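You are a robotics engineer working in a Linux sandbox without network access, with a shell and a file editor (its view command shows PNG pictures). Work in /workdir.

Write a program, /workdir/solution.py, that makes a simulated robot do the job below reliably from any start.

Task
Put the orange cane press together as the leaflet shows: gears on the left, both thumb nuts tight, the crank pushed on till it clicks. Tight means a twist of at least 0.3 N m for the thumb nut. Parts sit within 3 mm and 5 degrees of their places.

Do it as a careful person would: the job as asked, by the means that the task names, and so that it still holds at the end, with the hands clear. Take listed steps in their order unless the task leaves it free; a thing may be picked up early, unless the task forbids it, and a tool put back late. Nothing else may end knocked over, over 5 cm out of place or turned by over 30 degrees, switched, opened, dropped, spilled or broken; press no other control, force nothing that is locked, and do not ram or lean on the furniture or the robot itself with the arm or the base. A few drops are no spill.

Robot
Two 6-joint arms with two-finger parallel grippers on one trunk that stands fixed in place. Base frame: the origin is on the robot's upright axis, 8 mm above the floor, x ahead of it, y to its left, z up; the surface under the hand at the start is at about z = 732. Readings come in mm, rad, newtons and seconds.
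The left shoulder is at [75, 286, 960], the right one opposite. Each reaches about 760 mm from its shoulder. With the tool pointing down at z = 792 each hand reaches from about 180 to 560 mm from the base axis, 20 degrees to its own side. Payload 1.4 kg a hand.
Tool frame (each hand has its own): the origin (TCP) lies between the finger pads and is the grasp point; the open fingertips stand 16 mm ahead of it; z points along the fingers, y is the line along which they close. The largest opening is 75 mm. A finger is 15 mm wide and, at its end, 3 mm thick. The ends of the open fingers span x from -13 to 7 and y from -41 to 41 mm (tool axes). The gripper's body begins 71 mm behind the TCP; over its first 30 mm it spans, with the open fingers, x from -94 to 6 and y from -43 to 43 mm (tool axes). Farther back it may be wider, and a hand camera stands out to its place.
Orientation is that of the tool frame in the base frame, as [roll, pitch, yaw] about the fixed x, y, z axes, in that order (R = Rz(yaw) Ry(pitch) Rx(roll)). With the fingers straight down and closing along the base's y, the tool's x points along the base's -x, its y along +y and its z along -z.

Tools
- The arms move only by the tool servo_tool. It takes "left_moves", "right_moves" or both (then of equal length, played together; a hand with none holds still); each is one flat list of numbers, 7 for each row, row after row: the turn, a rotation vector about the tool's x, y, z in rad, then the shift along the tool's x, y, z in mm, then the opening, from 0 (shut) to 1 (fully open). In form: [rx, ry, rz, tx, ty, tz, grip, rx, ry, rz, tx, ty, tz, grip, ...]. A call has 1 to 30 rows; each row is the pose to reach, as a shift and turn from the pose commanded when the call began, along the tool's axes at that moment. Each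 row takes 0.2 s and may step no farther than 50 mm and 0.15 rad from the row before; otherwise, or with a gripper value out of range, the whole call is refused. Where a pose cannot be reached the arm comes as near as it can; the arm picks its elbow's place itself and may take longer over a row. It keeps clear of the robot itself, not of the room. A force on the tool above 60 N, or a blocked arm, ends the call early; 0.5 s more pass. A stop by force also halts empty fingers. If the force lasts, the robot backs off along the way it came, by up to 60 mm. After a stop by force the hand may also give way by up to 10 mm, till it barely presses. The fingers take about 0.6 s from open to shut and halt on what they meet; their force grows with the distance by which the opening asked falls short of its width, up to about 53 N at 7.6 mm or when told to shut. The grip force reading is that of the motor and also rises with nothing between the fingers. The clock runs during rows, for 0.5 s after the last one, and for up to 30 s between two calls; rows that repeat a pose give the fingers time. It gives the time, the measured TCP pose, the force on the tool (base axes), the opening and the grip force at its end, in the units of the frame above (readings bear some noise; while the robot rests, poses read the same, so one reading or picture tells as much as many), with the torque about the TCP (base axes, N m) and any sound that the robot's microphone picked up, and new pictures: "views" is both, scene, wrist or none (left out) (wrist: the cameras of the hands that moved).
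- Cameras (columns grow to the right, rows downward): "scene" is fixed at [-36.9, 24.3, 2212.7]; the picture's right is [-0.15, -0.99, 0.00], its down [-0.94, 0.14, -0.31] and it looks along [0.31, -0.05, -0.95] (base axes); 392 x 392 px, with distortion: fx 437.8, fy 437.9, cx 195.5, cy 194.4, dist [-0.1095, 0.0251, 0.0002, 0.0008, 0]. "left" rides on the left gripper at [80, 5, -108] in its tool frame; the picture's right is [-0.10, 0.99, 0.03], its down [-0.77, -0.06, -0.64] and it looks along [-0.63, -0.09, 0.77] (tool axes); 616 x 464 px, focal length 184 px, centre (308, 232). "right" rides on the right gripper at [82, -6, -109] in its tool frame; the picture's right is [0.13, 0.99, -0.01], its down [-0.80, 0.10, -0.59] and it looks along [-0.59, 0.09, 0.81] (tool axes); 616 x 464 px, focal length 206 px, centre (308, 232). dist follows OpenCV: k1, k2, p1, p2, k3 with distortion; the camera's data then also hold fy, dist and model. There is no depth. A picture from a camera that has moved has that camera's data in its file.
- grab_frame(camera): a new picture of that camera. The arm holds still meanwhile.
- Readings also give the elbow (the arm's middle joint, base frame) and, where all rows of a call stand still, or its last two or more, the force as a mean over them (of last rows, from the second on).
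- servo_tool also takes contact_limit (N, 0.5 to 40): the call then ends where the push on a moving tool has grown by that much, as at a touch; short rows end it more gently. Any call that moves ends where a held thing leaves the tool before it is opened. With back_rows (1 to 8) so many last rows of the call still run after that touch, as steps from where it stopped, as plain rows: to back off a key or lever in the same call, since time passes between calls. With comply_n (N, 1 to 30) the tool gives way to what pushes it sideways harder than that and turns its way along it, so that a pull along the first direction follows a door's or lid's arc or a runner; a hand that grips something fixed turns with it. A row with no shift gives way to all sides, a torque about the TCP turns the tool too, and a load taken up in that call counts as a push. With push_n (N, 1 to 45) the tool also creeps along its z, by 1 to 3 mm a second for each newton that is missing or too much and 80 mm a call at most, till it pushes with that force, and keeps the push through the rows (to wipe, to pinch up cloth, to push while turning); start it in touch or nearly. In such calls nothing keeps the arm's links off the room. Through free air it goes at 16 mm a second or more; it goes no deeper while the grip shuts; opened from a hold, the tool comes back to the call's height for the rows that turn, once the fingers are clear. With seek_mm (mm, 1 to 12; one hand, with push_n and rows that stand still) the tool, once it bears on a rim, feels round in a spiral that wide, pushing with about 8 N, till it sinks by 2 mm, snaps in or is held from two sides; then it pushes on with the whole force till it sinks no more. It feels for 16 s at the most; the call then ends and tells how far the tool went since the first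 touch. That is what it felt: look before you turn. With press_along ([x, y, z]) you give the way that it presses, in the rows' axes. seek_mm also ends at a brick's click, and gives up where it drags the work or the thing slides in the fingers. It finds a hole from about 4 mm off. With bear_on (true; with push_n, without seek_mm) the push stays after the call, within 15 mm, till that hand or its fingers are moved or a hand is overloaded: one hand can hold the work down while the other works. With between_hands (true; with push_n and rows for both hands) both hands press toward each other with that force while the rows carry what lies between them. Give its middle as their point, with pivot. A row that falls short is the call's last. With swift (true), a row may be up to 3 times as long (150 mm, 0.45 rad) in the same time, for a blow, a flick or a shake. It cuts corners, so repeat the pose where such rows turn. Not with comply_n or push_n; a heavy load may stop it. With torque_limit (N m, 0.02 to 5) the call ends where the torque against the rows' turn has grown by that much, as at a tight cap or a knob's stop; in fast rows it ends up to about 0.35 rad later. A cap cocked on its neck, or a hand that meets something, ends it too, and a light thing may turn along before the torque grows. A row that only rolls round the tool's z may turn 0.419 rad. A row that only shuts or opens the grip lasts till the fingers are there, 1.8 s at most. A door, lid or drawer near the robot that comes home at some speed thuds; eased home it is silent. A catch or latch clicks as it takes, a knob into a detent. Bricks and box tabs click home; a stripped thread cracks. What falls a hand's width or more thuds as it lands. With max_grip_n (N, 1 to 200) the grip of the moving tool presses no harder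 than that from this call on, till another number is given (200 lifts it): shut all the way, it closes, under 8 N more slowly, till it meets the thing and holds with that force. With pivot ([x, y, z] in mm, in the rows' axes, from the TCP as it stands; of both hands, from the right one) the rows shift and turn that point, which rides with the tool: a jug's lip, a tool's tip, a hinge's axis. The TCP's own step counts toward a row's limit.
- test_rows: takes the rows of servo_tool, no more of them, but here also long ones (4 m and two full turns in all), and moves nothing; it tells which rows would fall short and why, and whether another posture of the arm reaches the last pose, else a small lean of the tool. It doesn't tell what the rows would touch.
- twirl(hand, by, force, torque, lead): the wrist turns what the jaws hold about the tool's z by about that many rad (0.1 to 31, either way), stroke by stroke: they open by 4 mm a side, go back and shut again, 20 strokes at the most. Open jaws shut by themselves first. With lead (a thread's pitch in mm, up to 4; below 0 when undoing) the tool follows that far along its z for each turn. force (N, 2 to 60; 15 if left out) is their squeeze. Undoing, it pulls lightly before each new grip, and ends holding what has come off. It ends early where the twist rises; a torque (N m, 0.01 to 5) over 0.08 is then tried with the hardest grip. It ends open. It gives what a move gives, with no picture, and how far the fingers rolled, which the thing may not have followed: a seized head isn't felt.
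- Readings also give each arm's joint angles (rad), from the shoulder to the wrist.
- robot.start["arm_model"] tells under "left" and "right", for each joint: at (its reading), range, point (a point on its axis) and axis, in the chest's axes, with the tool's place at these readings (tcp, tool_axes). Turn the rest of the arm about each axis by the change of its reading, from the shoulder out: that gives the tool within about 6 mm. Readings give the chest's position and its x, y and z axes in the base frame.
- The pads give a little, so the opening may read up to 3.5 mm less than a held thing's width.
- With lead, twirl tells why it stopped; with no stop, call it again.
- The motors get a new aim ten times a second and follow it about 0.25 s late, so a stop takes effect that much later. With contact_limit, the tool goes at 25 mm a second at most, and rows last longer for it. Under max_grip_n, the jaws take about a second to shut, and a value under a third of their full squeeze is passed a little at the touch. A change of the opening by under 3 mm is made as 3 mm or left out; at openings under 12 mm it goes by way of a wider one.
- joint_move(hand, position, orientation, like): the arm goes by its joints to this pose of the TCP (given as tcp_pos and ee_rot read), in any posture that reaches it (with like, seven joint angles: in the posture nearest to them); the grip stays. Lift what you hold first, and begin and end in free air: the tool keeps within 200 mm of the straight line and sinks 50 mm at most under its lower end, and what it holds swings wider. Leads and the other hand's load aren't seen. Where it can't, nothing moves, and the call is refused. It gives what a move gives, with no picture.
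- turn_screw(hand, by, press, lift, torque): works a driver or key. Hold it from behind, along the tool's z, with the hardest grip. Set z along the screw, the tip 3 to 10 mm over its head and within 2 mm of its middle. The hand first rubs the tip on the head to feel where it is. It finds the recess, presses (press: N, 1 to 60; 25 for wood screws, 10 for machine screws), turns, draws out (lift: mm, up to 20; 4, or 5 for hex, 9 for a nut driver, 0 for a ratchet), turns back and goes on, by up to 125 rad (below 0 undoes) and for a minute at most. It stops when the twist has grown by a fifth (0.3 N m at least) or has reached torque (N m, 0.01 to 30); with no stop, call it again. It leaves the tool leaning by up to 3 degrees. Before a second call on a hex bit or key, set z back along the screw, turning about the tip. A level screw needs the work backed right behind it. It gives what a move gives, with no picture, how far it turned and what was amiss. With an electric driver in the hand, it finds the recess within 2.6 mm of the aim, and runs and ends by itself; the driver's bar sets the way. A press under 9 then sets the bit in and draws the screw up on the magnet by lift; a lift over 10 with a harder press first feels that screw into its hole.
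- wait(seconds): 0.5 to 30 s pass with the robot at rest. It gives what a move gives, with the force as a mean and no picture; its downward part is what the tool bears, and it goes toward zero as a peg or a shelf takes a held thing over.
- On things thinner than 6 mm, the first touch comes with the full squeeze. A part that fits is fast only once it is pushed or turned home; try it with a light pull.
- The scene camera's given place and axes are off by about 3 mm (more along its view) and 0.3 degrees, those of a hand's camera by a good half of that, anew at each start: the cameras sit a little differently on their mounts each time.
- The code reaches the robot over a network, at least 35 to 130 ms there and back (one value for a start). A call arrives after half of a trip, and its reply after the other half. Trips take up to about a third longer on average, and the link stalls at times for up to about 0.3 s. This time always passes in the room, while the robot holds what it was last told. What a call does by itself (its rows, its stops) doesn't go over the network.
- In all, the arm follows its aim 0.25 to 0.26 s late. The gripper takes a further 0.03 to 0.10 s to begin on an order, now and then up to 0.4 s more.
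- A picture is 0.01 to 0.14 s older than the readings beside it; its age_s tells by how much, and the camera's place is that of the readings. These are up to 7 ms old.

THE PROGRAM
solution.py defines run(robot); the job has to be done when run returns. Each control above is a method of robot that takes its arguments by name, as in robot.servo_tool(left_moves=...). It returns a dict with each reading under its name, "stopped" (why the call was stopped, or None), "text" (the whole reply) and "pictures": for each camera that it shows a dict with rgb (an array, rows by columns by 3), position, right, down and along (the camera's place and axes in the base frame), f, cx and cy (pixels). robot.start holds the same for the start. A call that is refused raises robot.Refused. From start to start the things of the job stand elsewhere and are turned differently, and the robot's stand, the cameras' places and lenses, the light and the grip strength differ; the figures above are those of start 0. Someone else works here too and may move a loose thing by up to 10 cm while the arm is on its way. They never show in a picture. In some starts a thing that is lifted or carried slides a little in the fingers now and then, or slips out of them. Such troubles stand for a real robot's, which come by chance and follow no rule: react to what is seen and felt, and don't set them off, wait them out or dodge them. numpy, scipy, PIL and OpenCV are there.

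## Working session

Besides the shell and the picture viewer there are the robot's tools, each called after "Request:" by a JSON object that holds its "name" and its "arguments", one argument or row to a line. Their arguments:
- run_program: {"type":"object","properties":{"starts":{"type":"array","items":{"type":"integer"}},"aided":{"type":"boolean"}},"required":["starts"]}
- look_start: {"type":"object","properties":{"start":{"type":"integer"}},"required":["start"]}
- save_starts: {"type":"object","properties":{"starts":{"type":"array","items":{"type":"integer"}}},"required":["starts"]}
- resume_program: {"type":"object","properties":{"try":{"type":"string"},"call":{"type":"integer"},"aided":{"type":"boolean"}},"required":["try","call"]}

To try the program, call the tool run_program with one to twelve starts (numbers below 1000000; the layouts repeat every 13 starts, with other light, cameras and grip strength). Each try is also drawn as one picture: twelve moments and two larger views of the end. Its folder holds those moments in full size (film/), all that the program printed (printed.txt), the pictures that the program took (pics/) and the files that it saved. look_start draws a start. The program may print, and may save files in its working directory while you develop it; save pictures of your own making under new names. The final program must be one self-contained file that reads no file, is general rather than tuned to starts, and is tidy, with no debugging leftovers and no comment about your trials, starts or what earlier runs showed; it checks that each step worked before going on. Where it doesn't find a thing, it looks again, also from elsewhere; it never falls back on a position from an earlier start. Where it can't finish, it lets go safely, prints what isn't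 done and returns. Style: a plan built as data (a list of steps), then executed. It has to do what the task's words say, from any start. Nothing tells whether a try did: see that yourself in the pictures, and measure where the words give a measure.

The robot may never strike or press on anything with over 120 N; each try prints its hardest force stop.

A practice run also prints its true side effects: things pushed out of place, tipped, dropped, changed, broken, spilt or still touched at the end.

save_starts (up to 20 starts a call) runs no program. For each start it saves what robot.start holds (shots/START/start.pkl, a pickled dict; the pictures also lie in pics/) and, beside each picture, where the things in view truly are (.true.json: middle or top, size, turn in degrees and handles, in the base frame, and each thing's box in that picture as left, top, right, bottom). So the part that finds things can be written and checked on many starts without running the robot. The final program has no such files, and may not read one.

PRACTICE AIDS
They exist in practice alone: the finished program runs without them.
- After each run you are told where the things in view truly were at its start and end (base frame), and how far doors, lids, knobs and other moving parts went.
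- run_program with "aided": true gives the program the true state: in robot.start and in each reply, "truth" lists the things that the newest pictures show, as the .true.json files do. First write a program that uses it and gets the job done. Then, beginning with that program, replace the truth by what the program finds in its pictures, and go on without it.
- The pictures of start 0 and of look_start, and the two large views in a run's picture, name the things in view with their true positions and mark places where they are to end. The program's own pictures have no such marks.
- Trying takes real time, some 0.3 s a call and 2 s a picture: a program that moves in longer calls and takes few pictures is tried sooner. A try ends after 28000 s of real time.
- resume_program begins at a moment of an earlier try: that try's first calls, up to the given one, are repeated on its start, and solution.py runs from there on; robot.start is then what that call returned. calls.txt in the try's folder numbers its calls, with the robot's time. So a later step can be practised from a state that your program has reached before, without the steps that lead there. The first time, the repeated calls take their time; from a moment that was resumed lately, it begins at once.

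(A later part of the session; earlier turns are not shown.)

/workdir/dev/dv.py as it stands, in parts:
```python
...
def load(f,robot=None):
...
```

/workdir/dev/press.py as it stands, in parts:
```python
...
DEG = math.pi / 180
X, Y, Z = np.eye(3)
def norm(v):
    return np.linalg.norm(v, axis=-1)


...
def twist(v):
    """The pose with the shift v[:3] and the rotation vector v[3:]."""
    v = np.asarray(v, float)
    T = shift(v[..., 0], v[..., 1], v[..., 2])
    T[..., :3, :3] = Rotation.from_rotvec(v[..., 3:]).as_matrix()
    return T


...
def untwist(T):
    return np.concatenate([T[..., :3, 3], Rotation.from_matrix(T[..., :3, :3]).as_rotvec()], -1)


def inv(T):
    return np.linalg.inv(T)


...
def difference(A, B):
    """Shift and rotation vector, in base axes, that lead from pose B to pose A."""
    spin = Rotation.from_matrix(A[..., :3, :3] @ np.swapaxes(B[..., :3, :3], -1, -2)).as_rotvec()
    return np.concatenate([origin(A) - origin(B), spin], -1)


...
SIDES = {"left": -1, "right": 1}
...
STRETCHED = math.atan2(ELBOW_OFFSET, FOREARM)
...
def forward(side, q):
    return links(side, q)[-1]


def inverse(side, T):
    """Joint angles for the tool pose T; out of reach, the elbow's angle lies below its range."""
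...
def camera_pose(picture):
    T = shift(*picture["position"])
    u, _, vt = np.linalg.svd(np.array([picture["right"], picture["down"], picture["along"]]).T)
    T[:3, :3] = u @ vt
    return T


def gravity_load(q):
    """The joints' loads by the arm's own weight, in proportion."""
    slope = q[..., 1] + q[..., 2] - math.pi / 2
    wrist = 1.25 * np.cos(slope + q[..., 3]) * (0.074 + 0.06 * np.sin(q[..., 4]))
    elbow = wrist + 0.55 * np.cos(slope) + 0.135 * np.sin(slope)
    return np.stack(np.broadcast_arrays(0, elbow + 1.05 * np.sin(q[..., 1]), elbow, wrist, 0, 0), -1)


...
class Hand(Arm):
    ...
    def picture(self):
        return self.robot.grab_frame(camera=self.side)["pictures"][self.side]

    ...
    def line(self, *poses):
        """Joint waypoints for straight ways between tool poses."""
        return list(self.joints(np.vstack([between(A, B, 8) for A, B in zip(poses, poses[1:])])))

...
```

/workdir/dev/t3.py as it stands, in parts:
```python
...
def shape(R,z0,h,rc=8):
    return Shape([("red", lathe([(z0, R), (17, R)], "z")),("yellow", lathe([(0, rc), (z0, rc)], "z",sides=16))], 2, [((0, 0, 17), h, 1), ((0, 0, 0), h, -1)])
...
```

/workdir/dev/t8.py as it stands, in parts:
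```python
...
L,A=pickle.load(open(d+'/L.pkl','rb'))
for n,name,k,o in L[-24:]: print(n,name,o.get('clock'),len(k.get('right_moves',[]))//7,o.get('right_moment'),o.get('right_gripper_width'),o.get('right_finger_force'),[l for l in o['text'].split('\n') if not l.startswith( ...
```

View /workdir/pics/m.png

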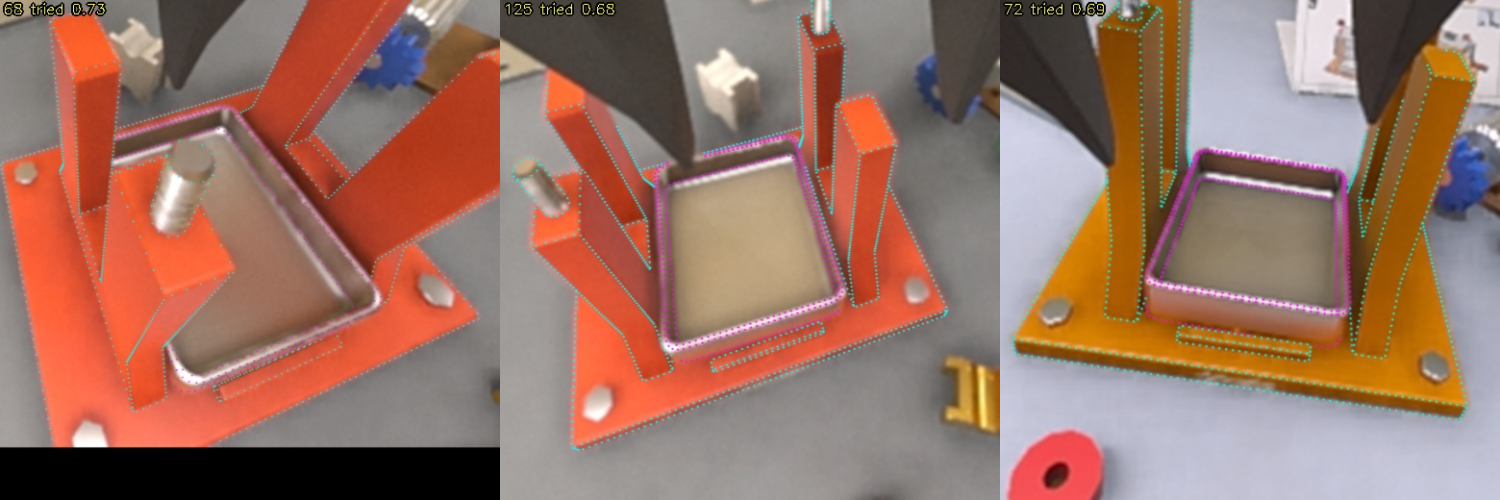

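```bash
cd /workdir && dev/lg 043_start167 'weigh|REFR' | awk '/^\[531\]/,/^\[649\]/' | head -50 | cut -c1-130; dev/lg 043_start168 'weigh|REFR' | grep -B5 -A3 "\[175\] !!" | cut -c1-130
```

```text
[531] top plate t=1272 cpu=248
 [531-531] best_grip left at [644 118 745] turn -0 tilt 35
 [534] confirm 0.02 frame -1.00 moved [0 0 0 0 0 0] true [535.7 50.9 743.5]
 [534] tried 0.59 frame -1.00 moved [9.1 2.9 -0.2 0 -0.1 0.7] true [481.5 -20.4 743.3]
top plate: the top plate is not where it was
[534] top plate t=1284 cpu=250
 [534-534] best_grip left at [698 189 746] turn 0 tilt 40
 [536] confirm 0.75 frame -1.00 moved [4.2 2.9 -0.1 0 0.2 1.8] true [477.7 -23.8 743.4]
 [537-537] settle 0.6 [0.5 0.2 2.3 0 0.1 0.2] F[-5 1 1]
 [537-541] settle 5.3 [-2.6 1 -6.9 -0.4 1.1 -0.3] F[-4 0 -1]
 [541-542] grip 62 -> 61.9
top plate: the fingers did not get to the top plate
 [543-565] survey scale 1.012 [471 -17 745] thumb[316 -22] thumb[599 343] crank[422 -188] top p[703 190]
[565] top plate t=1343 cpu=254
 [565-565] best_grip left at [703 190 745] turn -0 tilt 40
 [567] confirm 0.75 frame -1.00 moved [0.1 -1.4 -0.1 0 0.1 -0.1] true [476.9 -20.1 743.9]
 [568-568] settle 0.9 [1.4 0.4 2.4 0 0.1 -0.1] F[-4 0 0]
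 [568-572] settle 4.6 [3 -0.1 5.9 -0.8 -0.2 -0.5] F[3 -1 0]
 [572-573] grip 62 -> 61.9
top plate: the fingers did not get to the top plate
[574] top plate t=1364 cpu=254
 [574-574] best_grip left at [704 189 745] turn -0 tilt 40
 [576] confirm 0.76 frame -1.00 moved [5.4 2.5 0.1 0 0 0] true [474.9 -24.2 743.8]
 [577-581] settle 14.0 [-13.2 1.9 55.8 -0.1 1.5 -0.1] F[-1 0 0]
 [581-585] settle 34.9 [-69.7 12.4 -6.8 4 17.3 -0.9] F[1 0 9]
 [585-586] grip 62 -> 61.9
top plate: the fingers did not get to the top plate
[587] top plate t=1387 cpu=255
 [587-587] best_grip left at [709 192 745] turn 0 tilt 55
 [589] confirm -0.48 frame -1.00 moved [0 0 0 0 0 0] true [376.9 -4.2 743.8]
 [589] tried -0.55 frame -1.00 moved [0 0 0 0 0 0] true [376.9 -4.2 743.8]
top plate: the top plate is gone
 [590] !! stopped in row 28 (left hand): the arm was blocked; the commanded pose is now the measured one
top plate: the left arm stopped short: stopped in row 28 (left hand): the arm was blocked; the commanded pose is now the measured 
top plate: the left arm stopped short: out of reach
top plate: the left arm stopped short: out of reach
top plate: the left arm stopped short: out of reach
 [601-621] survey scale 1.013 [471 -17 745] thumb[316 -22] thumb[599 343] crank[421 -188] top p[610 208]
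[621] top plate t=1446 cpu=259
 [621-621] best_grip left at [610 208 746] turn 0 tilt 30
 [623] tried 0.75 frame -1.00 moved [-0.6 0 -0.1 0.1 0.1 -0.2] true [476.5 -20.3 743.4]
 [624-624] settle 0.7 [0.9 0.7 2.8 0.1 -0.5 0.2] F[-3 1 1]
 [624-627] settle 0.8 [-0.6 0.8 -1 -0.4 0.1 0.1] F[1 -1 1]
 [627-628] grip 0 -> 44.6
[629] top plate t=1463 cpu=260
 [630] track 74 74 fr -100 moved [-0.1 0.4 -0.8 0.8 0.1 0.4] true [475.6 -22.6 743.6] tilt 1.6/1
 [634] track 71 66 71 66 fr 68 64 moved [-0.4 0.1 0.1 0 -0.4 -0.2] true [471.8 -20 743.8] tilt 0.4/0
 [637] track 73 71 73 72 fr 67 65 moved [-0.3 -0.1 -0.3 0 0.1 -0.1] true [471.8 -20.5 744.2] tilt 0.7/0
 [637-642] settle 0.5 [-0.1 0.3 -0.5 0 0 0.1] F[-1 1 -3]
 depth 11.6 [-2 2.5 -2.9]
 [164] track 77 77 fr 70 moved [-0.6 0.5 0.5 -0.2 0 0.1] true [437.7 -99.6 727.4] tilt 0.5/1
 [168] track 64 71 64 73 fr 66 67 moved [0.1 0.4 -0.7 0.1 1 0.2] true [436.4 -100 728.8] tilt 1.1/0
 [171] track 62 70 62 71 fr 63 65 moved [-0.5 0.2 0 0.1 1 0.2] true [436.8 -99.8 729] tilt 1.4/0
 [171-173] settle 0.5 [0 0.1 -1 0.1 0.9 -0.3] F[2 1 1]
 depth 6.7 [-1.5 -0.4 -0.9]
 [175] !! stopped in row 21 (right hand): the force on the tool changed by as much as was asked; the commanded pose now lies on th
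 [174-177] feel False off [-1 0.2 5.6 0.3 0.4 0] F[1 0 0]
 left 21.3
[179] left white bearing t=417 cpu=95
```

```bash
cd /workdir/dev && cat > pu2.py <<'E'
from dv import *
L,A=pickle.load(open(glob.glob(f'/workdir/runs/{sys.argv[1]}*')[0]+'/L.pkl','rb')); AA={a[0]:a for a in A}
f=lambda x:' '.join('%.1f'%v for v in x); s=sys.argv[2]
for n,name,k,o in L:
    if any(int(a.split('-')[0])<=n<=int(a.split('-')[1]) for a in sys.argv[3:]) and s+'_tcp_pos' in o:
        q=np.delete(o[s+'_joint angles'],2); print(n,name[:5],'q',f(np.array(o[s+'_joint angles'])/DEG),'|',*(('myq',f(AA[n][3]/DEG),'aim-q',f((AA[n][2]-AA[n][3])/DEG)) if n in AA and AA[n][1]==s else ()),o['text'].split('\n')[0][:110] if 'reach' in o['text'] or o['stopped'] else '')
print(STRETCHED/DEG)
E
python3 pu2.py 043_start167 left 537-541 575-600; sed -n '/kinematics/,$p' ../src/p1*.py
```

```text
537 servo q 9.2 76.9 0.0 32.6 30.0 83.0 -13.6 | myq 9.2 77.1 32.3 30.3 83.0 -13.6 aim-q 0.3 1.2 -0.2 0.2 0.2 0.2 
538 servo q 9.1 77.4 0.0 32.5 29.9 82.9 -14.1 | myq 9.1 77.4 32.3 30.0 82.9 -14.1 aim-q 0.0 0.2 0.1 -0.1 -0.1 0.2 
539 servo q 9.0 77.4 0.0 33.9 28.7 82.7 -13.9 | myq 9.0 77.4 33.7 28.8 82.7 -13.8 aim-q 0.0 0.0 -0.7 0.6 -0.2 0.1 
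540 servo q 9.0 77.3 0.0 31.5 29.5 82.2 -13.9 | myq 9.0 77.4 31.4 29.6 82.1 -13.9 aim-q 0.0 0.1 1.7 -0.4 0.1 0.2 
541 servo q 9.0 78.5 0.0 32.0 30.2 82.1 -13.9 | myq 8.9 78.5 32.0 30.2 82.1 -14.0 aim-q 0.0 -0.6 0.1 -0.1 -0.0 0.1 
575 servo q 8.9 66.3 0.0 42.8 30.5 82.5 -14.3 | myq 8.9 66.2 42.9 30.4 82.5 -14.3 aim-q -0.4 -2.0 0.0 -0.6 -0.1 -0.1 
577 servo q 9.1 83.8 0.0 20.6 37.1 82.7 -14.3 | myq 9.1 83.8 20.8 37.1 82.8 -14.2 aim-q 0.1 0.2 -0.4 -0.3 -0.0 0.2 
578 servo q 9.0 83.8 0.0 18.3 36.8 82.7 -14.5 | myq 9.0 83.7 18.5 36.7 82.7 -14.5 aim-q 0.1 -0.6 1.9 -0.2 0.0 0.1 
579 servo q 9.0 83.9 0.0 18.1 37.5 82.3 -14.2 | myq 9.0 83.3 19.4 36.8 82.4 -14.1 aim-q -0.0 0.1 0.2 0.3 -0.0 -0.1 
580 servo q 9.0 84.0 0.0 17.0 37.9 82.3 -14.2 | myq 9.0 83.8 17.5 37.7 82.4 -14.2 aim-q -0.0 -0.7 2.8 -0.8 -0.1 -0.0 
581 servo q 9.0 85.3 0.0 16.4 39.5 82.2 -14.2 | myq 9.0 86.6 -0.1 54.8 82.2 -14.3 aim-q -0.0 -2.6 18.6 -16.8 0.0 -0.0 
582 servo q 9.2 84.2 0.0 17.6 46.5 83.0 -15.6 | myq 9.2 85.0 16.1 47.2 83.0 -15.6 aim-q 0.0 3.3 -0.6 5.5 0.1 0.6 
583 servo q 9.2 85.5 0.0 15.2 46.1 83.2 -14.5 | myq 9.2 86.1 -0.1 60.6 83.2 -14.6 aim-q -0.0 -0.9 16.3 -15.2 -0.1 -0.1 
584 servo q 9.2 84.1 0.0 16.2 52.6 83.1 -15.9 | myq 9.2 85.3 -0.0 67.7 83.0 -15.9 aim-q 0.0 2.5 15.5 -9.1 0.1 0.8 
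585 servo q 9.2 83.2 0.0 16.9 57.9 83.6 -15.9 | myq 9.2 83.0 17.4 57.6 83.6 -15.8 aim-q -0.0 4.2 -1.9 8.0 -0.5 0.4 
586 servo q 9.2 83.3 0.0 16.1 58.5 83.8 -15.9 | myq 9.2 84.4 -0.0 73.5 83.7 -16.0 aim-q -0.1 -1.6 17.6 -15.9 -0.2 0.3 
587 servo q 8.6 84.3 0.0 1.5 55.2 82.5 -15.1 | myq 8.6 72.2 26.4 42.4 82.5 -15.1 aim-q -0.3 -5.4 14.7 -10.5 -0.7 0.8 
588 servo q 7.0 84.5 0.0 1.2 47.3 78.1 -14.4 | myq 7.0 72.0 26.6 34.3 78.1 -14.4 aim-q -0.3 -19.1 50.7 -40.4 -0.4 2.4 
590 servo q -66.9 59.0 0.0 0.5 88.3 89.7 0.5 | clock: 1398.1
591 joint q -66.9 59.0 0.0 0.5 88.3 89.7 0.5 | 
592 joint q -66.8 57.4 0.0 1.6 86.8 89.7 0.5 | 
593 servo q -67.0 57.3 0.0 2.1 87.4 89.7 0.5 | clock: 1400.8
594 joint q -67.0 57.3 0.0 2.0 87.4 89.7 0.5 | 
595 joint q -66.9 55.8 0.0 7.7 85.3 89.7 0.5 | 
596 servo q -67.2 56.1 0.0 5.3 87.0 89.7 0.3 | clock: 1403.8
597 joint q -67.2 56.1 0.0 5.3 87.0 89.7 0.3 | 
598 joint q -67.1 55.8 0.0 8.0 86.4 89.7 0.3 | 
599 servo q -67.4 55.3 0.0 8.7 87.6 89.8 0.1 | clock: 1406.8
600 joint q -67.4 55.3 0.0 8.6 87.6 89.8 0.1 | 
13.760785111791238
# ----------------------------------------------------------------------------------- kinematics

SIDES = {"left": -1, "right": 1}
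JOINT_LOW = np.array([-2.58, -1.535, 0.035, -1.535, 0.035, -2.059])
JOINT_HIGH = np.array([3.01, 2.059, 3.054, 1.535, 3.106, 2.059])
UPPER_ARM, FOREARM, ELBOW_OFFSET, WRIST, HAND, HAND_OFFSET = 264, 245, 60, 74, 166.3, 44
STRETCHED = math.atan2(ELBOW_OFFSET, FOREARM)
FLANGE_TO_TOOL = shift(HAND, 0, -HAND_OFFSET) @ turn("y", math.pi / 2)
POINTING_DOWN = turn("y", math.pi)


def arm_base(side):
    return np.array([60.0, -300.0 * SIDES[side], 960.0])


def links(side, q):
    """Frames of shoulder, elbow, both wrist joints and tool at the joint angles q."""
    s = SIDES[side]
    q = np.moveaxis(q, -1, 0)
    shoulder = shift(*arm_base(side)) @ turn("z", s * q[0]) @ shift(20) @ turn("y", q[1])
    elbow = shoulder @ shift(z=UPPER_ARM) @ turn("y", q[2] - math.pi / 2)
    pitch = elbow @ shift(FOREARM, 0, ELBOW_OFFSET) @ turn("y", q[3])
    yaw = pitch @ shift(WRIST) @ turn("z", s * (math.pi / 2 - q[4]))
    return shoulder, elbow, pitch, yaw, yaw @ turn("x", s * q[5]) @ FLANGE_TO_TOOL


def forward(side, q):
    return links(side, q)[-1]


def inverse(side, T):
    """Joint angles for the tool pose T; out of reach, the elbow's angle lies below its range."""
    s = SIDES[side]
    w = origin(T) - HAND_OFFSET * T[..., :3, 0] - HAND * T[..., :3, 2] - arm_base(side)
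    swing = np.arctan2(w[..., 1], w[..., 0])
    R = turn("z", -swing) @ T
    yaw = np.arcsin(np.clip(R[..., 1, 2], -1, 1))
    pitch = np.arctan2(-R[..., 2, 2], R[..., 0, 2])
    out = np.hypot(w[..., 0], w[..., 1]) - 20 - WRIST * np.cos(pitch)
    up = w[..., 2] + WRIST * np.sin(pitch)
    fore = math.hypot(FOREARM, ELBOW_OFFSET)
    c = (out**2 + up**2 - UPPER_ARM**2 - fore**2) / (2 * UPPER_ARM * fore)
    bend = np.arccos(np.clip(c, -1, 1))
    q1 = np.arctan2(out, up) - np.arctan2(fore * np.sin(bend), UPPER_ARM + fore * np.cos(bend))
    q2 = np.where(c < 1, bend + STRETCHED, 1 - c)
    M = turn("z", -yaw) @ turn("y", -pitch) @ R @ turn("y", -math.pi / 2)
    roll = np.arctan2(M[..., 2, 1], M[..., 1, 1])
    return np.stack([s * swing, q1, q2, pitch - q1 - q2 + math.pi / 2, math.pi / 2 - s * yaw, s * roll], -1)


def leeway(q):
    """How far the joints are from their stops, or the arm from being stretched out."""
    return np.minimum(np.minimum(q - JOINT_LOW, JOINT_HIGH - q).min(-1), (q[..., 2] - STRETCHED) / 4)


def jacobian(side, q, point=np.eye(4)):
    """Motion of a frame that rides with the tool (mm and rad, base axes) for each joint's turn."""
    T = forward(side, q + 1e-5 * np.eye(7, 6)) @ point
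    return difference(T[:6], T[6]).T / 1e-5


def tool_pose(point, azimuth, tilt, roll=0.0):
    """The tool at a point, leaning from straight down by tilt towards the azimuth."""
    return shift(*point) @ turn("z", azimuth) @ turn("y", -tilt) @ POINTING_DOWN @ turn("z", roll)
```

```bash
cd /workdir/dev && sed -n '/^class Arm/,$p' ../src/p5*.py; grep -n "def gravity_load" -A8 ../src/p5*.py; cat > pu3.py <<'E'
from dv import *
E=[];R=[]
for d in sorted(glob.glob('/workdir/runs/043*')+glob.glob('/workdir/runs/038*')):
    L,A=pickle.load(open(d+'/L.pkl','rb')); AA={a[0]:a for a in A}; pq={}; 
    for n,name,k,o in L:
        for s in SIDES:
            if s+'_tcp_pos' not in o: continue
            q=np.delete(o[s+'_joint angles'],2); T=np.eye(4); T[:3,:3]=Rotation.from_euler('xyz',o[s+'_ee_rot']).as_matrix(); T[:3,3]=o[s+'_tcp_pos']
            E.append(difference(T,forward(s,q)))
            m=k.get(s+'_moves')
            if m and len(m)==21 and n in AA and m[:6]==m[7:13] and m[:6]!=m[14:20] and s in pq and o[s+'_finger_force']<5:
                M=np.reshape(m,(3,7)); D=twist(np.c_[M[:,3:6],M[:,:3]]); aim=AA[n][2]; push=inverse(s,forward(s,aim)@inv(D[2])@D[0])
                R.append((pq[s],push-pq[s],aim-pq[s],q-pq[s],np.full(6,int(d[-3:]))))
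            pq[s]=q
    e=np.array(E[-150:]); print(d[-3:],e.mean(0)*np.repeat([1,1000],3),e.std(0)*np.repeat([1,1000],3))
R=np.array(R); pickle.dump(R,open('pulses.pkl','wb')); print(R.shape)
for j in range(4):
    print('joint',j,end=': ')
    for lo in np.arange(-3,3,.4):
        m=(R[:,1,j]/DEG>=lo)&(R[:,1,j]/DEG<lo+.4)
        if m.sum()>3 and abs(lo+.2)>.5: x=R[m,1,j]/DEG; y=R[m,3,j]/DEG; print(f'{x.mean():.1f}>{y.mean():.2f}±{(y-np.polyval(np.polyfit(x,y,1),x)).std():.2f}',end=' ')
    print()
E
python3 pu3.py
```

```text
class Arm:
    """Where an arm truly is, given its readings: the joints are off, sag, and the tool sits askew.

    What that leaves unexplained is `stray`; it holds near the pose of the last picture and fades with the way.
    """
    STRAY = twist_spread(1.0, 0.3 * DEG)

    def __init__(self, side, belief, reading, picture):
        self.side, self.belief, self.partner = side, belief, None
        self.take(reading)
        self.offsets = belief.add(np.zeros(6), spread([0.025] * 6))
        self.sag = belief.add(np.zeros(6), spread(0, 0.015, 0.015, 0.03, 0, 0))
        self.skew = belief.add(np.eye(4), twist_spread(2, 0.035))
        self.lens = lens = inv(forward(side, self.q)) @ camera_pose(picture)
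        self.bracket = belief.add(lens, twist_spread(1.3, 0.2 * DEG))
        self.stray, self.stray_q, self.old_strays = belief.add(np.zeros(6), self.STRAY), self.q, []
        stalk_end = apply(lens, box(5, 5, (-18, -8)))
        self.camera_shape = dark_shape(8, apply(lens, box(13, 13, (-24, 1))), np.vstack([stalk_end, box((-20, -15), 5, (-123, -112))]))

    def take(self, reading):
        T = shift(*reading[self.side + "_tcp_pos"])
        T[:3, :3] = Rotation.from_euler("xyz", reading[self.side + "_ee_rot"]).as_matrix()
        self.q = inverse(self.side, T)
        self.width = reading[self.side + "_gripper_width"]
        self.force = np.array(reading[self.side + "_wrist_force"])
        self.moment = np.array(reading[self.side + "_moment"])

    def likeness(self, q):
        return np.exp(-norm((q - self.stray_q) * (1, 1, 1, 0.5, 0.5, 0.3)) / 0.5)

    def true_joints(self, q):
        return q + self.offsets.value + self.sag.value * gravity_load(q)

    def tool_error(self, q):
        return self.skew.value @ twist(self.likeness(q)[..., None] * self.stray.value)

    def pose(self, q=None):
        q = self.q if q is None else q
        return forward(self.side, self.true_joints(q)) @ self.tool_error(q)

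    def joints(self, T, rounds=3):
        """The readings at which the tool truly has the pose T."""
        q = inverse(self.side, T)
        for _ in range(rounds):
            q = inverse(self.side, T @ inv(self.tool_error(q))) + q - self.true_joints(q)
        return q

    def unknowns(self):
        return [self.offsets, self.sag, self.skew, self.stray]

    def bodies(self, q, width):
        tool = self.pose(q)
        return [(gripper_shape(round(width)), tool), (self.camera_shape, tool),
                *zip(LINK_SHAPES, links(self.side, self.true_joints(q)))]

    def forget_views(self):
        while self.old_strays:
            self.belief.remove(self.old_strays.pop())

    def view(self, picture):
        """The view of a picture that this hand's camera has just taken."""
        self.q = inverse(self.side, camera_pose(picture) @ inv(self.lens))
        self.old_strays.append(self.stray)
        q, width, q_other, width_other = self.q, self.width, self.partner.q, self.partner.width
        likeness = min(self.likeness(q), 0.97)
        stray = self.belief.add(likeness * self.stray.value, (1 - likeness**2) * self.STRAY, self.stray, likeness)
        self.stray, self.stray_q = stray, q

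        def tool():
            return forward(self.side, self.true_joints(q)) @ self.skew.value @ twist(stray.value)

        def blockers():
            others = [(*body, margin) for body, margin in zip(self.partner.bodies(q_other, width_other), (2, 8, 8, 8, 8))]
            return [(gripper_shape(round(width)), tool(), 1.5), (SHELF, np.eye(4), 5)] + others

        return View(picture, lambda: tool() @ self.bracket.value, self.unknowns() + [self.bracket], blockers)
126:def gravity_load(q):
127-    """The joints' loads by the arm's own weight, in proportion."""
128-    slope = q[..., 1] + q[..., 2] - math.pi / 2
129-    wrist = 1.25 * np.cos(slope + q[..., 3]) * (0.074 + 0.06 * np.sin(q[..., 4]))
130-    elbow = wrist + 0.55 * np.cos(slope) + 0.135 * np.sin(slope)
131-    return np.stack(np.broadcast_arrays(0, elbow + 1.05 * np.sin(q[..., 1]), elbow, wrist, 0, 0), -1)
132-
133-
134-class Arm:
144 [0.08 0.12 0.12 0.07 0.29 0.22] [0.22 0.27 0.26 0.78 1.07 1.13]
145 [-0.14  0.07 -0.27  0.83  0.25 -0.4 ] [0.38 0.29 0.41 1.21 0.99 1.02]
147 [ 0.03 -0.04  0.1  -0.12 -0.36  0.07] [0.2  0.22 0.24 1.12 0.95 1.01]
149 [-0.11  0.24 -0.14 -0.13  0.52  0.23] [0.2  0.39 0.4  1.11 1.17 0.97]
150 [ 0.22 -0.    0.04  0.18 -0.66 -0.13] [0.23 0.15 0.19 0.58 0.97 0.7 ]
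151 [-0.05 -0.07  0.25 -0.29 -0.45 -0.59] [0.23 0.21 0.37 0.77 0.96 0.78]
152 [ 0.1   0.11  0.03  0.15 -0.13  0.53] [0.18 0.23 0.19 0.58 0.77 0.94]
153 [-0.03  0.02 -0.16  0.21  0.38 -0.22] [0.2  0.19 0.33 0.87 0.85 1.04]
156 [-0.07 -0.04 -0.09  0.23  0.42 -0.1 ] [0.23 0.25 0.27 0.85 1.18 1.23]
159 [-0.05  0.04  0.08 -0.33 -0.04  0.16] [0.25 0.3  0.28 1.05 1.05 1.18]
161 [ 0.03  0.07  0.07  0.16 -0.15  0.2 ] [0.27 0.22 0.35 1.36 1.03 0.94]
167 [-0.12 -0.05  0.11  0.08 -0.38  0.12] [0.25 0.24 0.25 0.6  0.91 1.12]
168 [ 0.    0.19  0.05 -0.3   0.42  0.8 ] [0.2  0.26 0.25 0.74 0.99 1.18]
173 [-0.04 -0.02  0.03 -0.06  0.16 -0.01] [0.23 0.23 0.21 1.01 0.85 0.95]
(1090, 5, 6)
joint 0: -1.5>-0.80±0.21 -1.2>-0.55±0.15 -0.8>-0.21±0.08 0.7>0.17±0.09 1.1>0.21±0.14 
joint 1: -2.4>-0.33±0.24 -2.0>-0.16±0.18 -1.6>-0.10±0.11 -1.3>-0.16±0.16 1.3>0.25±0.18 1.6>0.34±0.27 1.9>0.39±0.31 2.3>0.55±0.52 2.8>0.34±0.52 
joint 2: -2.3>-0.84±0.53 -2.0>-0.76±0.42 -1.6>-0.51±0.47 -1.3>-0.33±0.47 -0.9>0.00±0.41 0.8>0.48±0.41 1.2>0.51±0.38 1.6>0.77±0.47 1.9>0.87±0.53 
joint 3: -2.3>-0.62±0.51 -1.9>-0.70±0.34 -1.6>-0.63±0.29 -1.2>-0.42±0.25 -0.8>-0.23±0.19 0.8>0.22±0.18 1.2>0.33±0.22 1.5>0.60±0.37 1.9>0.85±0.34 2.3>0.74±0.74 
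```

```bash
cd /workdir/dev && cat > pu4.py <<'E'
from dv import *
import json
d='/workdir/runs/043_start167'; L,A=pickle.load(open(d+'/L.pkl','rb')); X=[];Y=[]
for n,name,k,o in L:
    if name=='grab_frame' and k['camera']=='left':
        C=camera_pose(json.load(open(f'{d}/raw/{n}.json'))); s='left'
        if s+'_joint angles' not in o: o=last
        q=np.delete(o[s+'_joint angles'],2);T=np.eye(4); T[:3,:3]=Rotation.from_euler('xyz',o[s+'_ee_rot']).as_matrix(); T[:3,3]=o[s+'_tcp_pos']
        X.append(inv(forward(s,q))@C); Y.append(inv(T)@C)
    elif 'left_tcp_pos' in o: last=o
for X in (X,Y): print(np.array([untwist(inv(X[0])@x) for x in X]).std(0)*np.repeat([1,1000],3))
print([l[3].keys() for l in L if l[1]=='grab_frame'][0])
for l in L[319:330]:
    if 'left_tcp_pos' in l[3]: print(l[3]['left_joint angles'],l[3]['left_tcp_pos'],l[3]['left_ee_rot'])
print(open(f'{d}/raw/8.json').read()[:300])
R=pickle.load(open('pulses.pkl','rb'))
for j in (1,2,3):
  for sg in (-1,1):
    m=sg*R[:,1,j]/DEG>.7; P=R[m,1]/DEG; F=R[m,2]/DEG; y=R[m,3,j]/DEG; st=(R[m,4,0][:,None]==np.unique(R[:,4,0])).astype(float)
    for nm,X in (('own',P[:,j:j+1]),('own+final',np.c_[P[:,j],F[:,j]]),('all',np.c_[P[:,1:4],F[:,1:4],gravity_load(R[m,0])[:,1:3]])):
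        c=np.linalg.lstsq(np.c_[X,st],y,rcond=None)[0]; print(j,sg,m.sum(),nm,c[:X.shape[1]],round((y-np.c_[X,st]@c).std(),2))
E
python3 pu4.py
```

```text
[0.26 0.24 0.25 1.09 1.03 1.14]
[0.22 0.2  0.18 0.99 0.95 0.89]
dict_keys(['stopped', 'text', 'taken', 'truth'])
[-1.22, 0.024, 0.0, 1.553, 1.307, 1.573, -0.002] [159.4, 572.6, 1038.5] [3.14, 0.257, -1.921]
[-1.22, 0.024, 0.0, 1.553, 1.307, 1.573, -0.002] [159.4, 572.6, 1038.5] [3.14, 0.257, -1.921]
[-1.22, 0.024, 0.0, 1.553, 1.307, 1.573, -0.002] [159.4, 572.6, 1038.5] [3.14, 0.257, -1.921]
[-1.22, 0.024, 0.0, 1.553, 1.307, 1.573, -0.002] [159.4, 572.6, 1038.5] [3.14, 0.257, -1.921]
[-1.22, 0.024, 0.0, 1.553, 1.307, 1.573, -0.002] [159.4, 572.6, 1038.6] [3.14, 0.257, -1.921]
[-1.22, 0.024, 0.0, 1.553, 1.307, 1.573, -0.002] [159.4, 572.6, 1038.6] [3.14, 0.257, -1.921]
[-1.22, 0.024, 0.0, 1.553, 1.307, 1.573, -0.002] [159.4, 572.6, 1038.6] [3.14, 0.257, -1.921]
[-1.22, 0.024, 0.0, 1.553, 1.307, 1.573, -0.002] [159.4, 572.6, 1038.6] [3.14, 0.257, -1.921]
[-1.22, 0.024, 0.0, 1.553, 1.307, 1.573, -0.002] [159.4, 572.6, 1038.6] [3.14, 0.257, -1.921]Traceback (most recent call last):
  File "/workdir/dev/pu4.py", line 15, in <module>
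    print(open(f'{d}/raw/8.json').read()[:300])
          ~~~~^^^^^^^^^^^^^^^^^^^
FileNotFoundError: [Errno 2] No such file or directory: '/workdir/runs/043_start167/raw/8.json'
```

```bash
cd /workdir/dev && sed -i '3,/raw\/8.json/d' pu4.py && python3 pu4.py
```

```text
1 -1 211 own [0.32] 0.18
1 -1 211 own+final [0.1  0.43] 0.17
1 -1 211 all [ 0.33  0.07 -0.01  0.24 -0.07  0.12  0.23  0.11] 0.15
1 1 322 own [-0.06] 0.33
1 1 322 own+final [-0.37  0.39] 0.31
1 1 322 all [-0.16  0.25  0.12  0.69 -0.4  -0.29  0.06 -0.42] 0.25
2 -1 298 own [0.69] 0.44
2 -1 298 own+final [0.53 0.25] 0.44
2 -1 298 all [ 0.02  0.42 -0.01 -0.21  0.37  0.12 -0.9   1.52] 0.42
2 1 178 own [0.3] 0.49
2 1 178 own+final [ 0.38 -0.11] 0.49
2 1 178 all [-0.17  0.39 -0.17  0.24  0.02  0.36 -0.1  -2.24] 0.47
3 -1 569 own [0.35] 0.32
3 -1 569 own+final [-0.13  0.74] 0.3
3 -1 569 all [-0.03 -0.02 -0.13  0.22  0.01  0.75 -0.11  0.43] 0.3
3 1 263 own [0.63] 0.31
3 1 263 own+final [0.42 0.18] 0.31
3 1 263 all [-0.08  0.07  0.33  0.14 -0.06  0.23  0.45 -0.63] 0.3
```

```bash
cd /workdir/dev && cat > pu5.py <<'E'
from dv import *
R=[]
for d in sorted(glob.glob('/workdir/runs/043*')+glob.glob('/workdir/runs/03[68]*')):
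    try: L,A=pickle.load(open(d+'/L.pkl','rb'))
    except: continue
    N={l[0]:l for l in L}; H={s:[] for s in SIDES}
    for n,s,aim,q,F,M,wd,drag in A:
        k=N[n][2]; m=k.get(s+'_moves'); h=H[s]
        if m and len(m)==21 and m[:6]==m[7:13] and m[:6]!=m[14:20] and len(h)>2 and h[-1][0]>=n-3:
            M=np.reshape(m,(3,7)); D=twist(np.c_[M[:,3:6],M[:,:3]]); push=inverse(s,forward(s,aim)@inv(D[2])@D[0]); q0=h[-1][2]
            if q0[2]>.6 and norm(F)<6: R.append((q0,push-q0,aim-q0,q-q0,np.full(6,int(d[-3:])*2+(s=='left')),h[-1][1]-q0,q0-h[-2][2],np.full(6,n)))
        h.append((n,aim,q))
R=np.array(R); pickle.dump(R,open('pulses.pkl','wb')); print(len(R))
im=np.full((500,1500,3),255,np.uint8)
for a,j in enumerate((1,2,3)):
    for g in range(-3,4): cv2.line(im,(a*500+250+g*80,0),(a*500+250+g*80,500),(200,)*3); cv2.line(im,(0,250+g*100),(1500,250+g*100),(200,)*3)
for a,j in enumerate((1,2,3)):
    for r in R:
        l=r[6,j]/DEG; cv2.circle(im,(int(a*500+250+np.clip(r[1,j]/DEG,-3,3)*80),int(250-r[3,j]/DEG*100)),2,(0,0,255) if l>.1 else (255,0,0) if l<-.1 else (0,160,0),-1)
cv2.imwrite('../pics/m.png',im)
E
python3 pu5.py
```

```text
3531
```

View /workdir/pics/m.png

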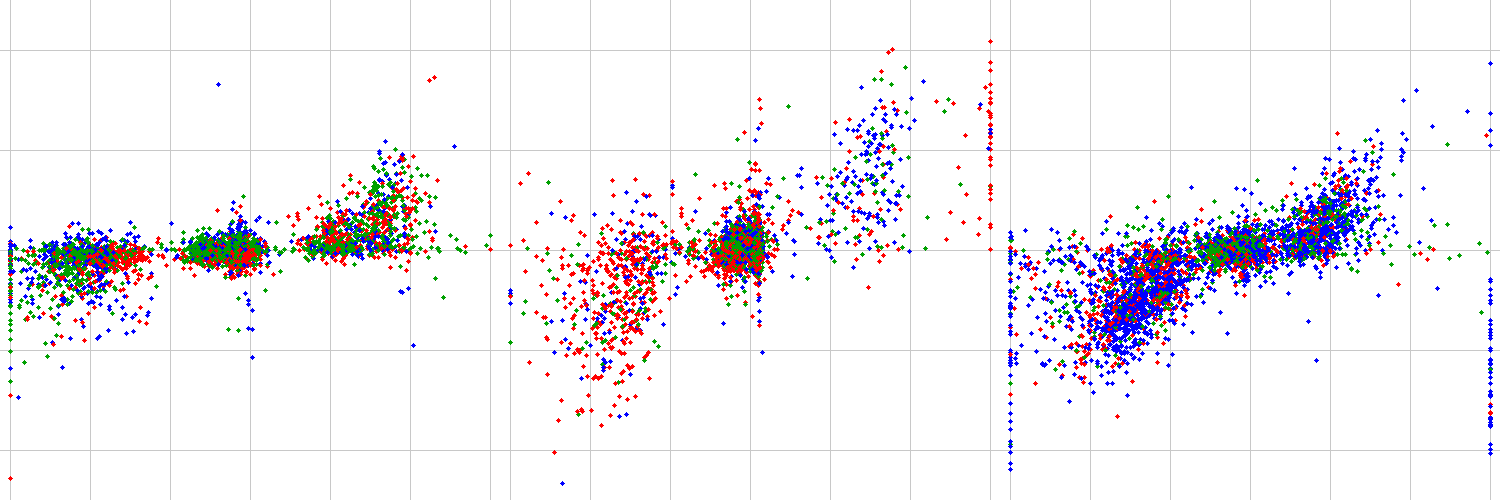

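```bash
cd /workdir/dev && cat > pu6.py <<'E'
from dv import *
R=[]
for d in sorted(x for a in sys.argv[1:] for x in glob.glob(f'/workdir/runs/{a}*')):
    try: L,A=pickle.load(open(d+'/L.pkl','rb'))
    except: continue
    N={l[0]:l for l in L}; H={s:[] for s in SIDES}
    for n,s,aim,q,F,M,wd,drag in A:
        k=N[n][2]; m=k.get(s+'_moves'); h=H[s]; qr=np.delete(N[n][3][s+'_joint angles'],2)
        if m and len(m)==21 and m[:6]==m[7:13] and m[:6]!=m[14:20] and len(h)>2 and h[-1][0]==n-1 and m[6]>0 and q[2]>.6 and norm(F)<5:
            q0=h[-1][2]; g=1+np.array([0,.5,.3,.45,0,0])*(gravity_load(q0)[1]-.95); t=aim-q0-drag.mean(0)*g
            R.append((t,qr-h[-1][3],q-q0))
        h.append((n,aim,q,qr))
R=np.array(R)/DEG
for j in range(6):
    t,y,z=R[:,:,j].T; print(j,end=': ')
    for lo,hi in((0,.002),(.002,.15),(.15,.3),(.3,.6),(.6,3)):
        m=(abs(t)>=lo)&(abs(t)<hi)
        if m.sum()>4: print(f'[{m.sum()}] {abs(t[m]).mean():.2f}>{(y*np.sign(t))[m].mean():.2f} rms {np.sqrt(((y-t)[m]**2).mean()):.2f}/{np.sqrt(((z-t)[m]**2).mean()):.2f}',end=' ')
    print()
E
python3 pu6.py 043 038 036
```

```text
0: [1022] 0.00>-0.00 rms 0.09/0.08 [34] 0.13>0.11 rms 0.10/0.09 [229] 0.21>0.17 rms 0.11/0.11 [41] 0.39>0.35 rms 0.19/0.18 [11] 0.81>1.02 rms 0.28/0.27 
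1: [672] 0.00>0.00 rms 0.11/0.13 [9] 0.14>0.11 rms 0.16/0.19 [177] 0.24>0.15 rms 0.18/0.18 [374] 0.43>0.26 rms 0.29/0.30 [105] 0.79>0.59 rms 0.31/0.31 
2: [721] 0.00>0.01 rms 0.15/0.17 [11] 0.13>0.33 rms 0.49/0.51 [54] 0.24>0.47 rms 0.52/0.52 [358] 0.43>0.54 rms 0.48/0.48 [193] 0.85>0.81 rms 0.53/0.54 
3: [252] 0.00>-0.00 rms 0.15/0.17 [104] 0.12>0.24 rms 0.30/0.29 [271] 0.22>0.29 rms 0.27/0.28 [442] 0.44>0.46 rms 0.28/0.29 [268] 0.99>0.47 rms 1.30/1.31 
4: [351] 0.00>-0.00 rms 0.07/0.07 [252] 0.10>0.08 rms 0.13/0.13 [418] 0.22>0.20 rms 0.19/0.19 [256] 0.40>0.42 rms 0.23/0.23 [60] 0.78>0.58 rms 0.55/0.54 
5: [424] 0.00>0.00 rms 0.05/0.06 [388] 0.10>0.10 rms 0.11/0.12 [342] 0.21>0.22 rms 0.15/0.16 [109] 0.39>0.42 rms 0.19/0.20 [74] 1.38>1.38 rms 0.33/0.33 
```

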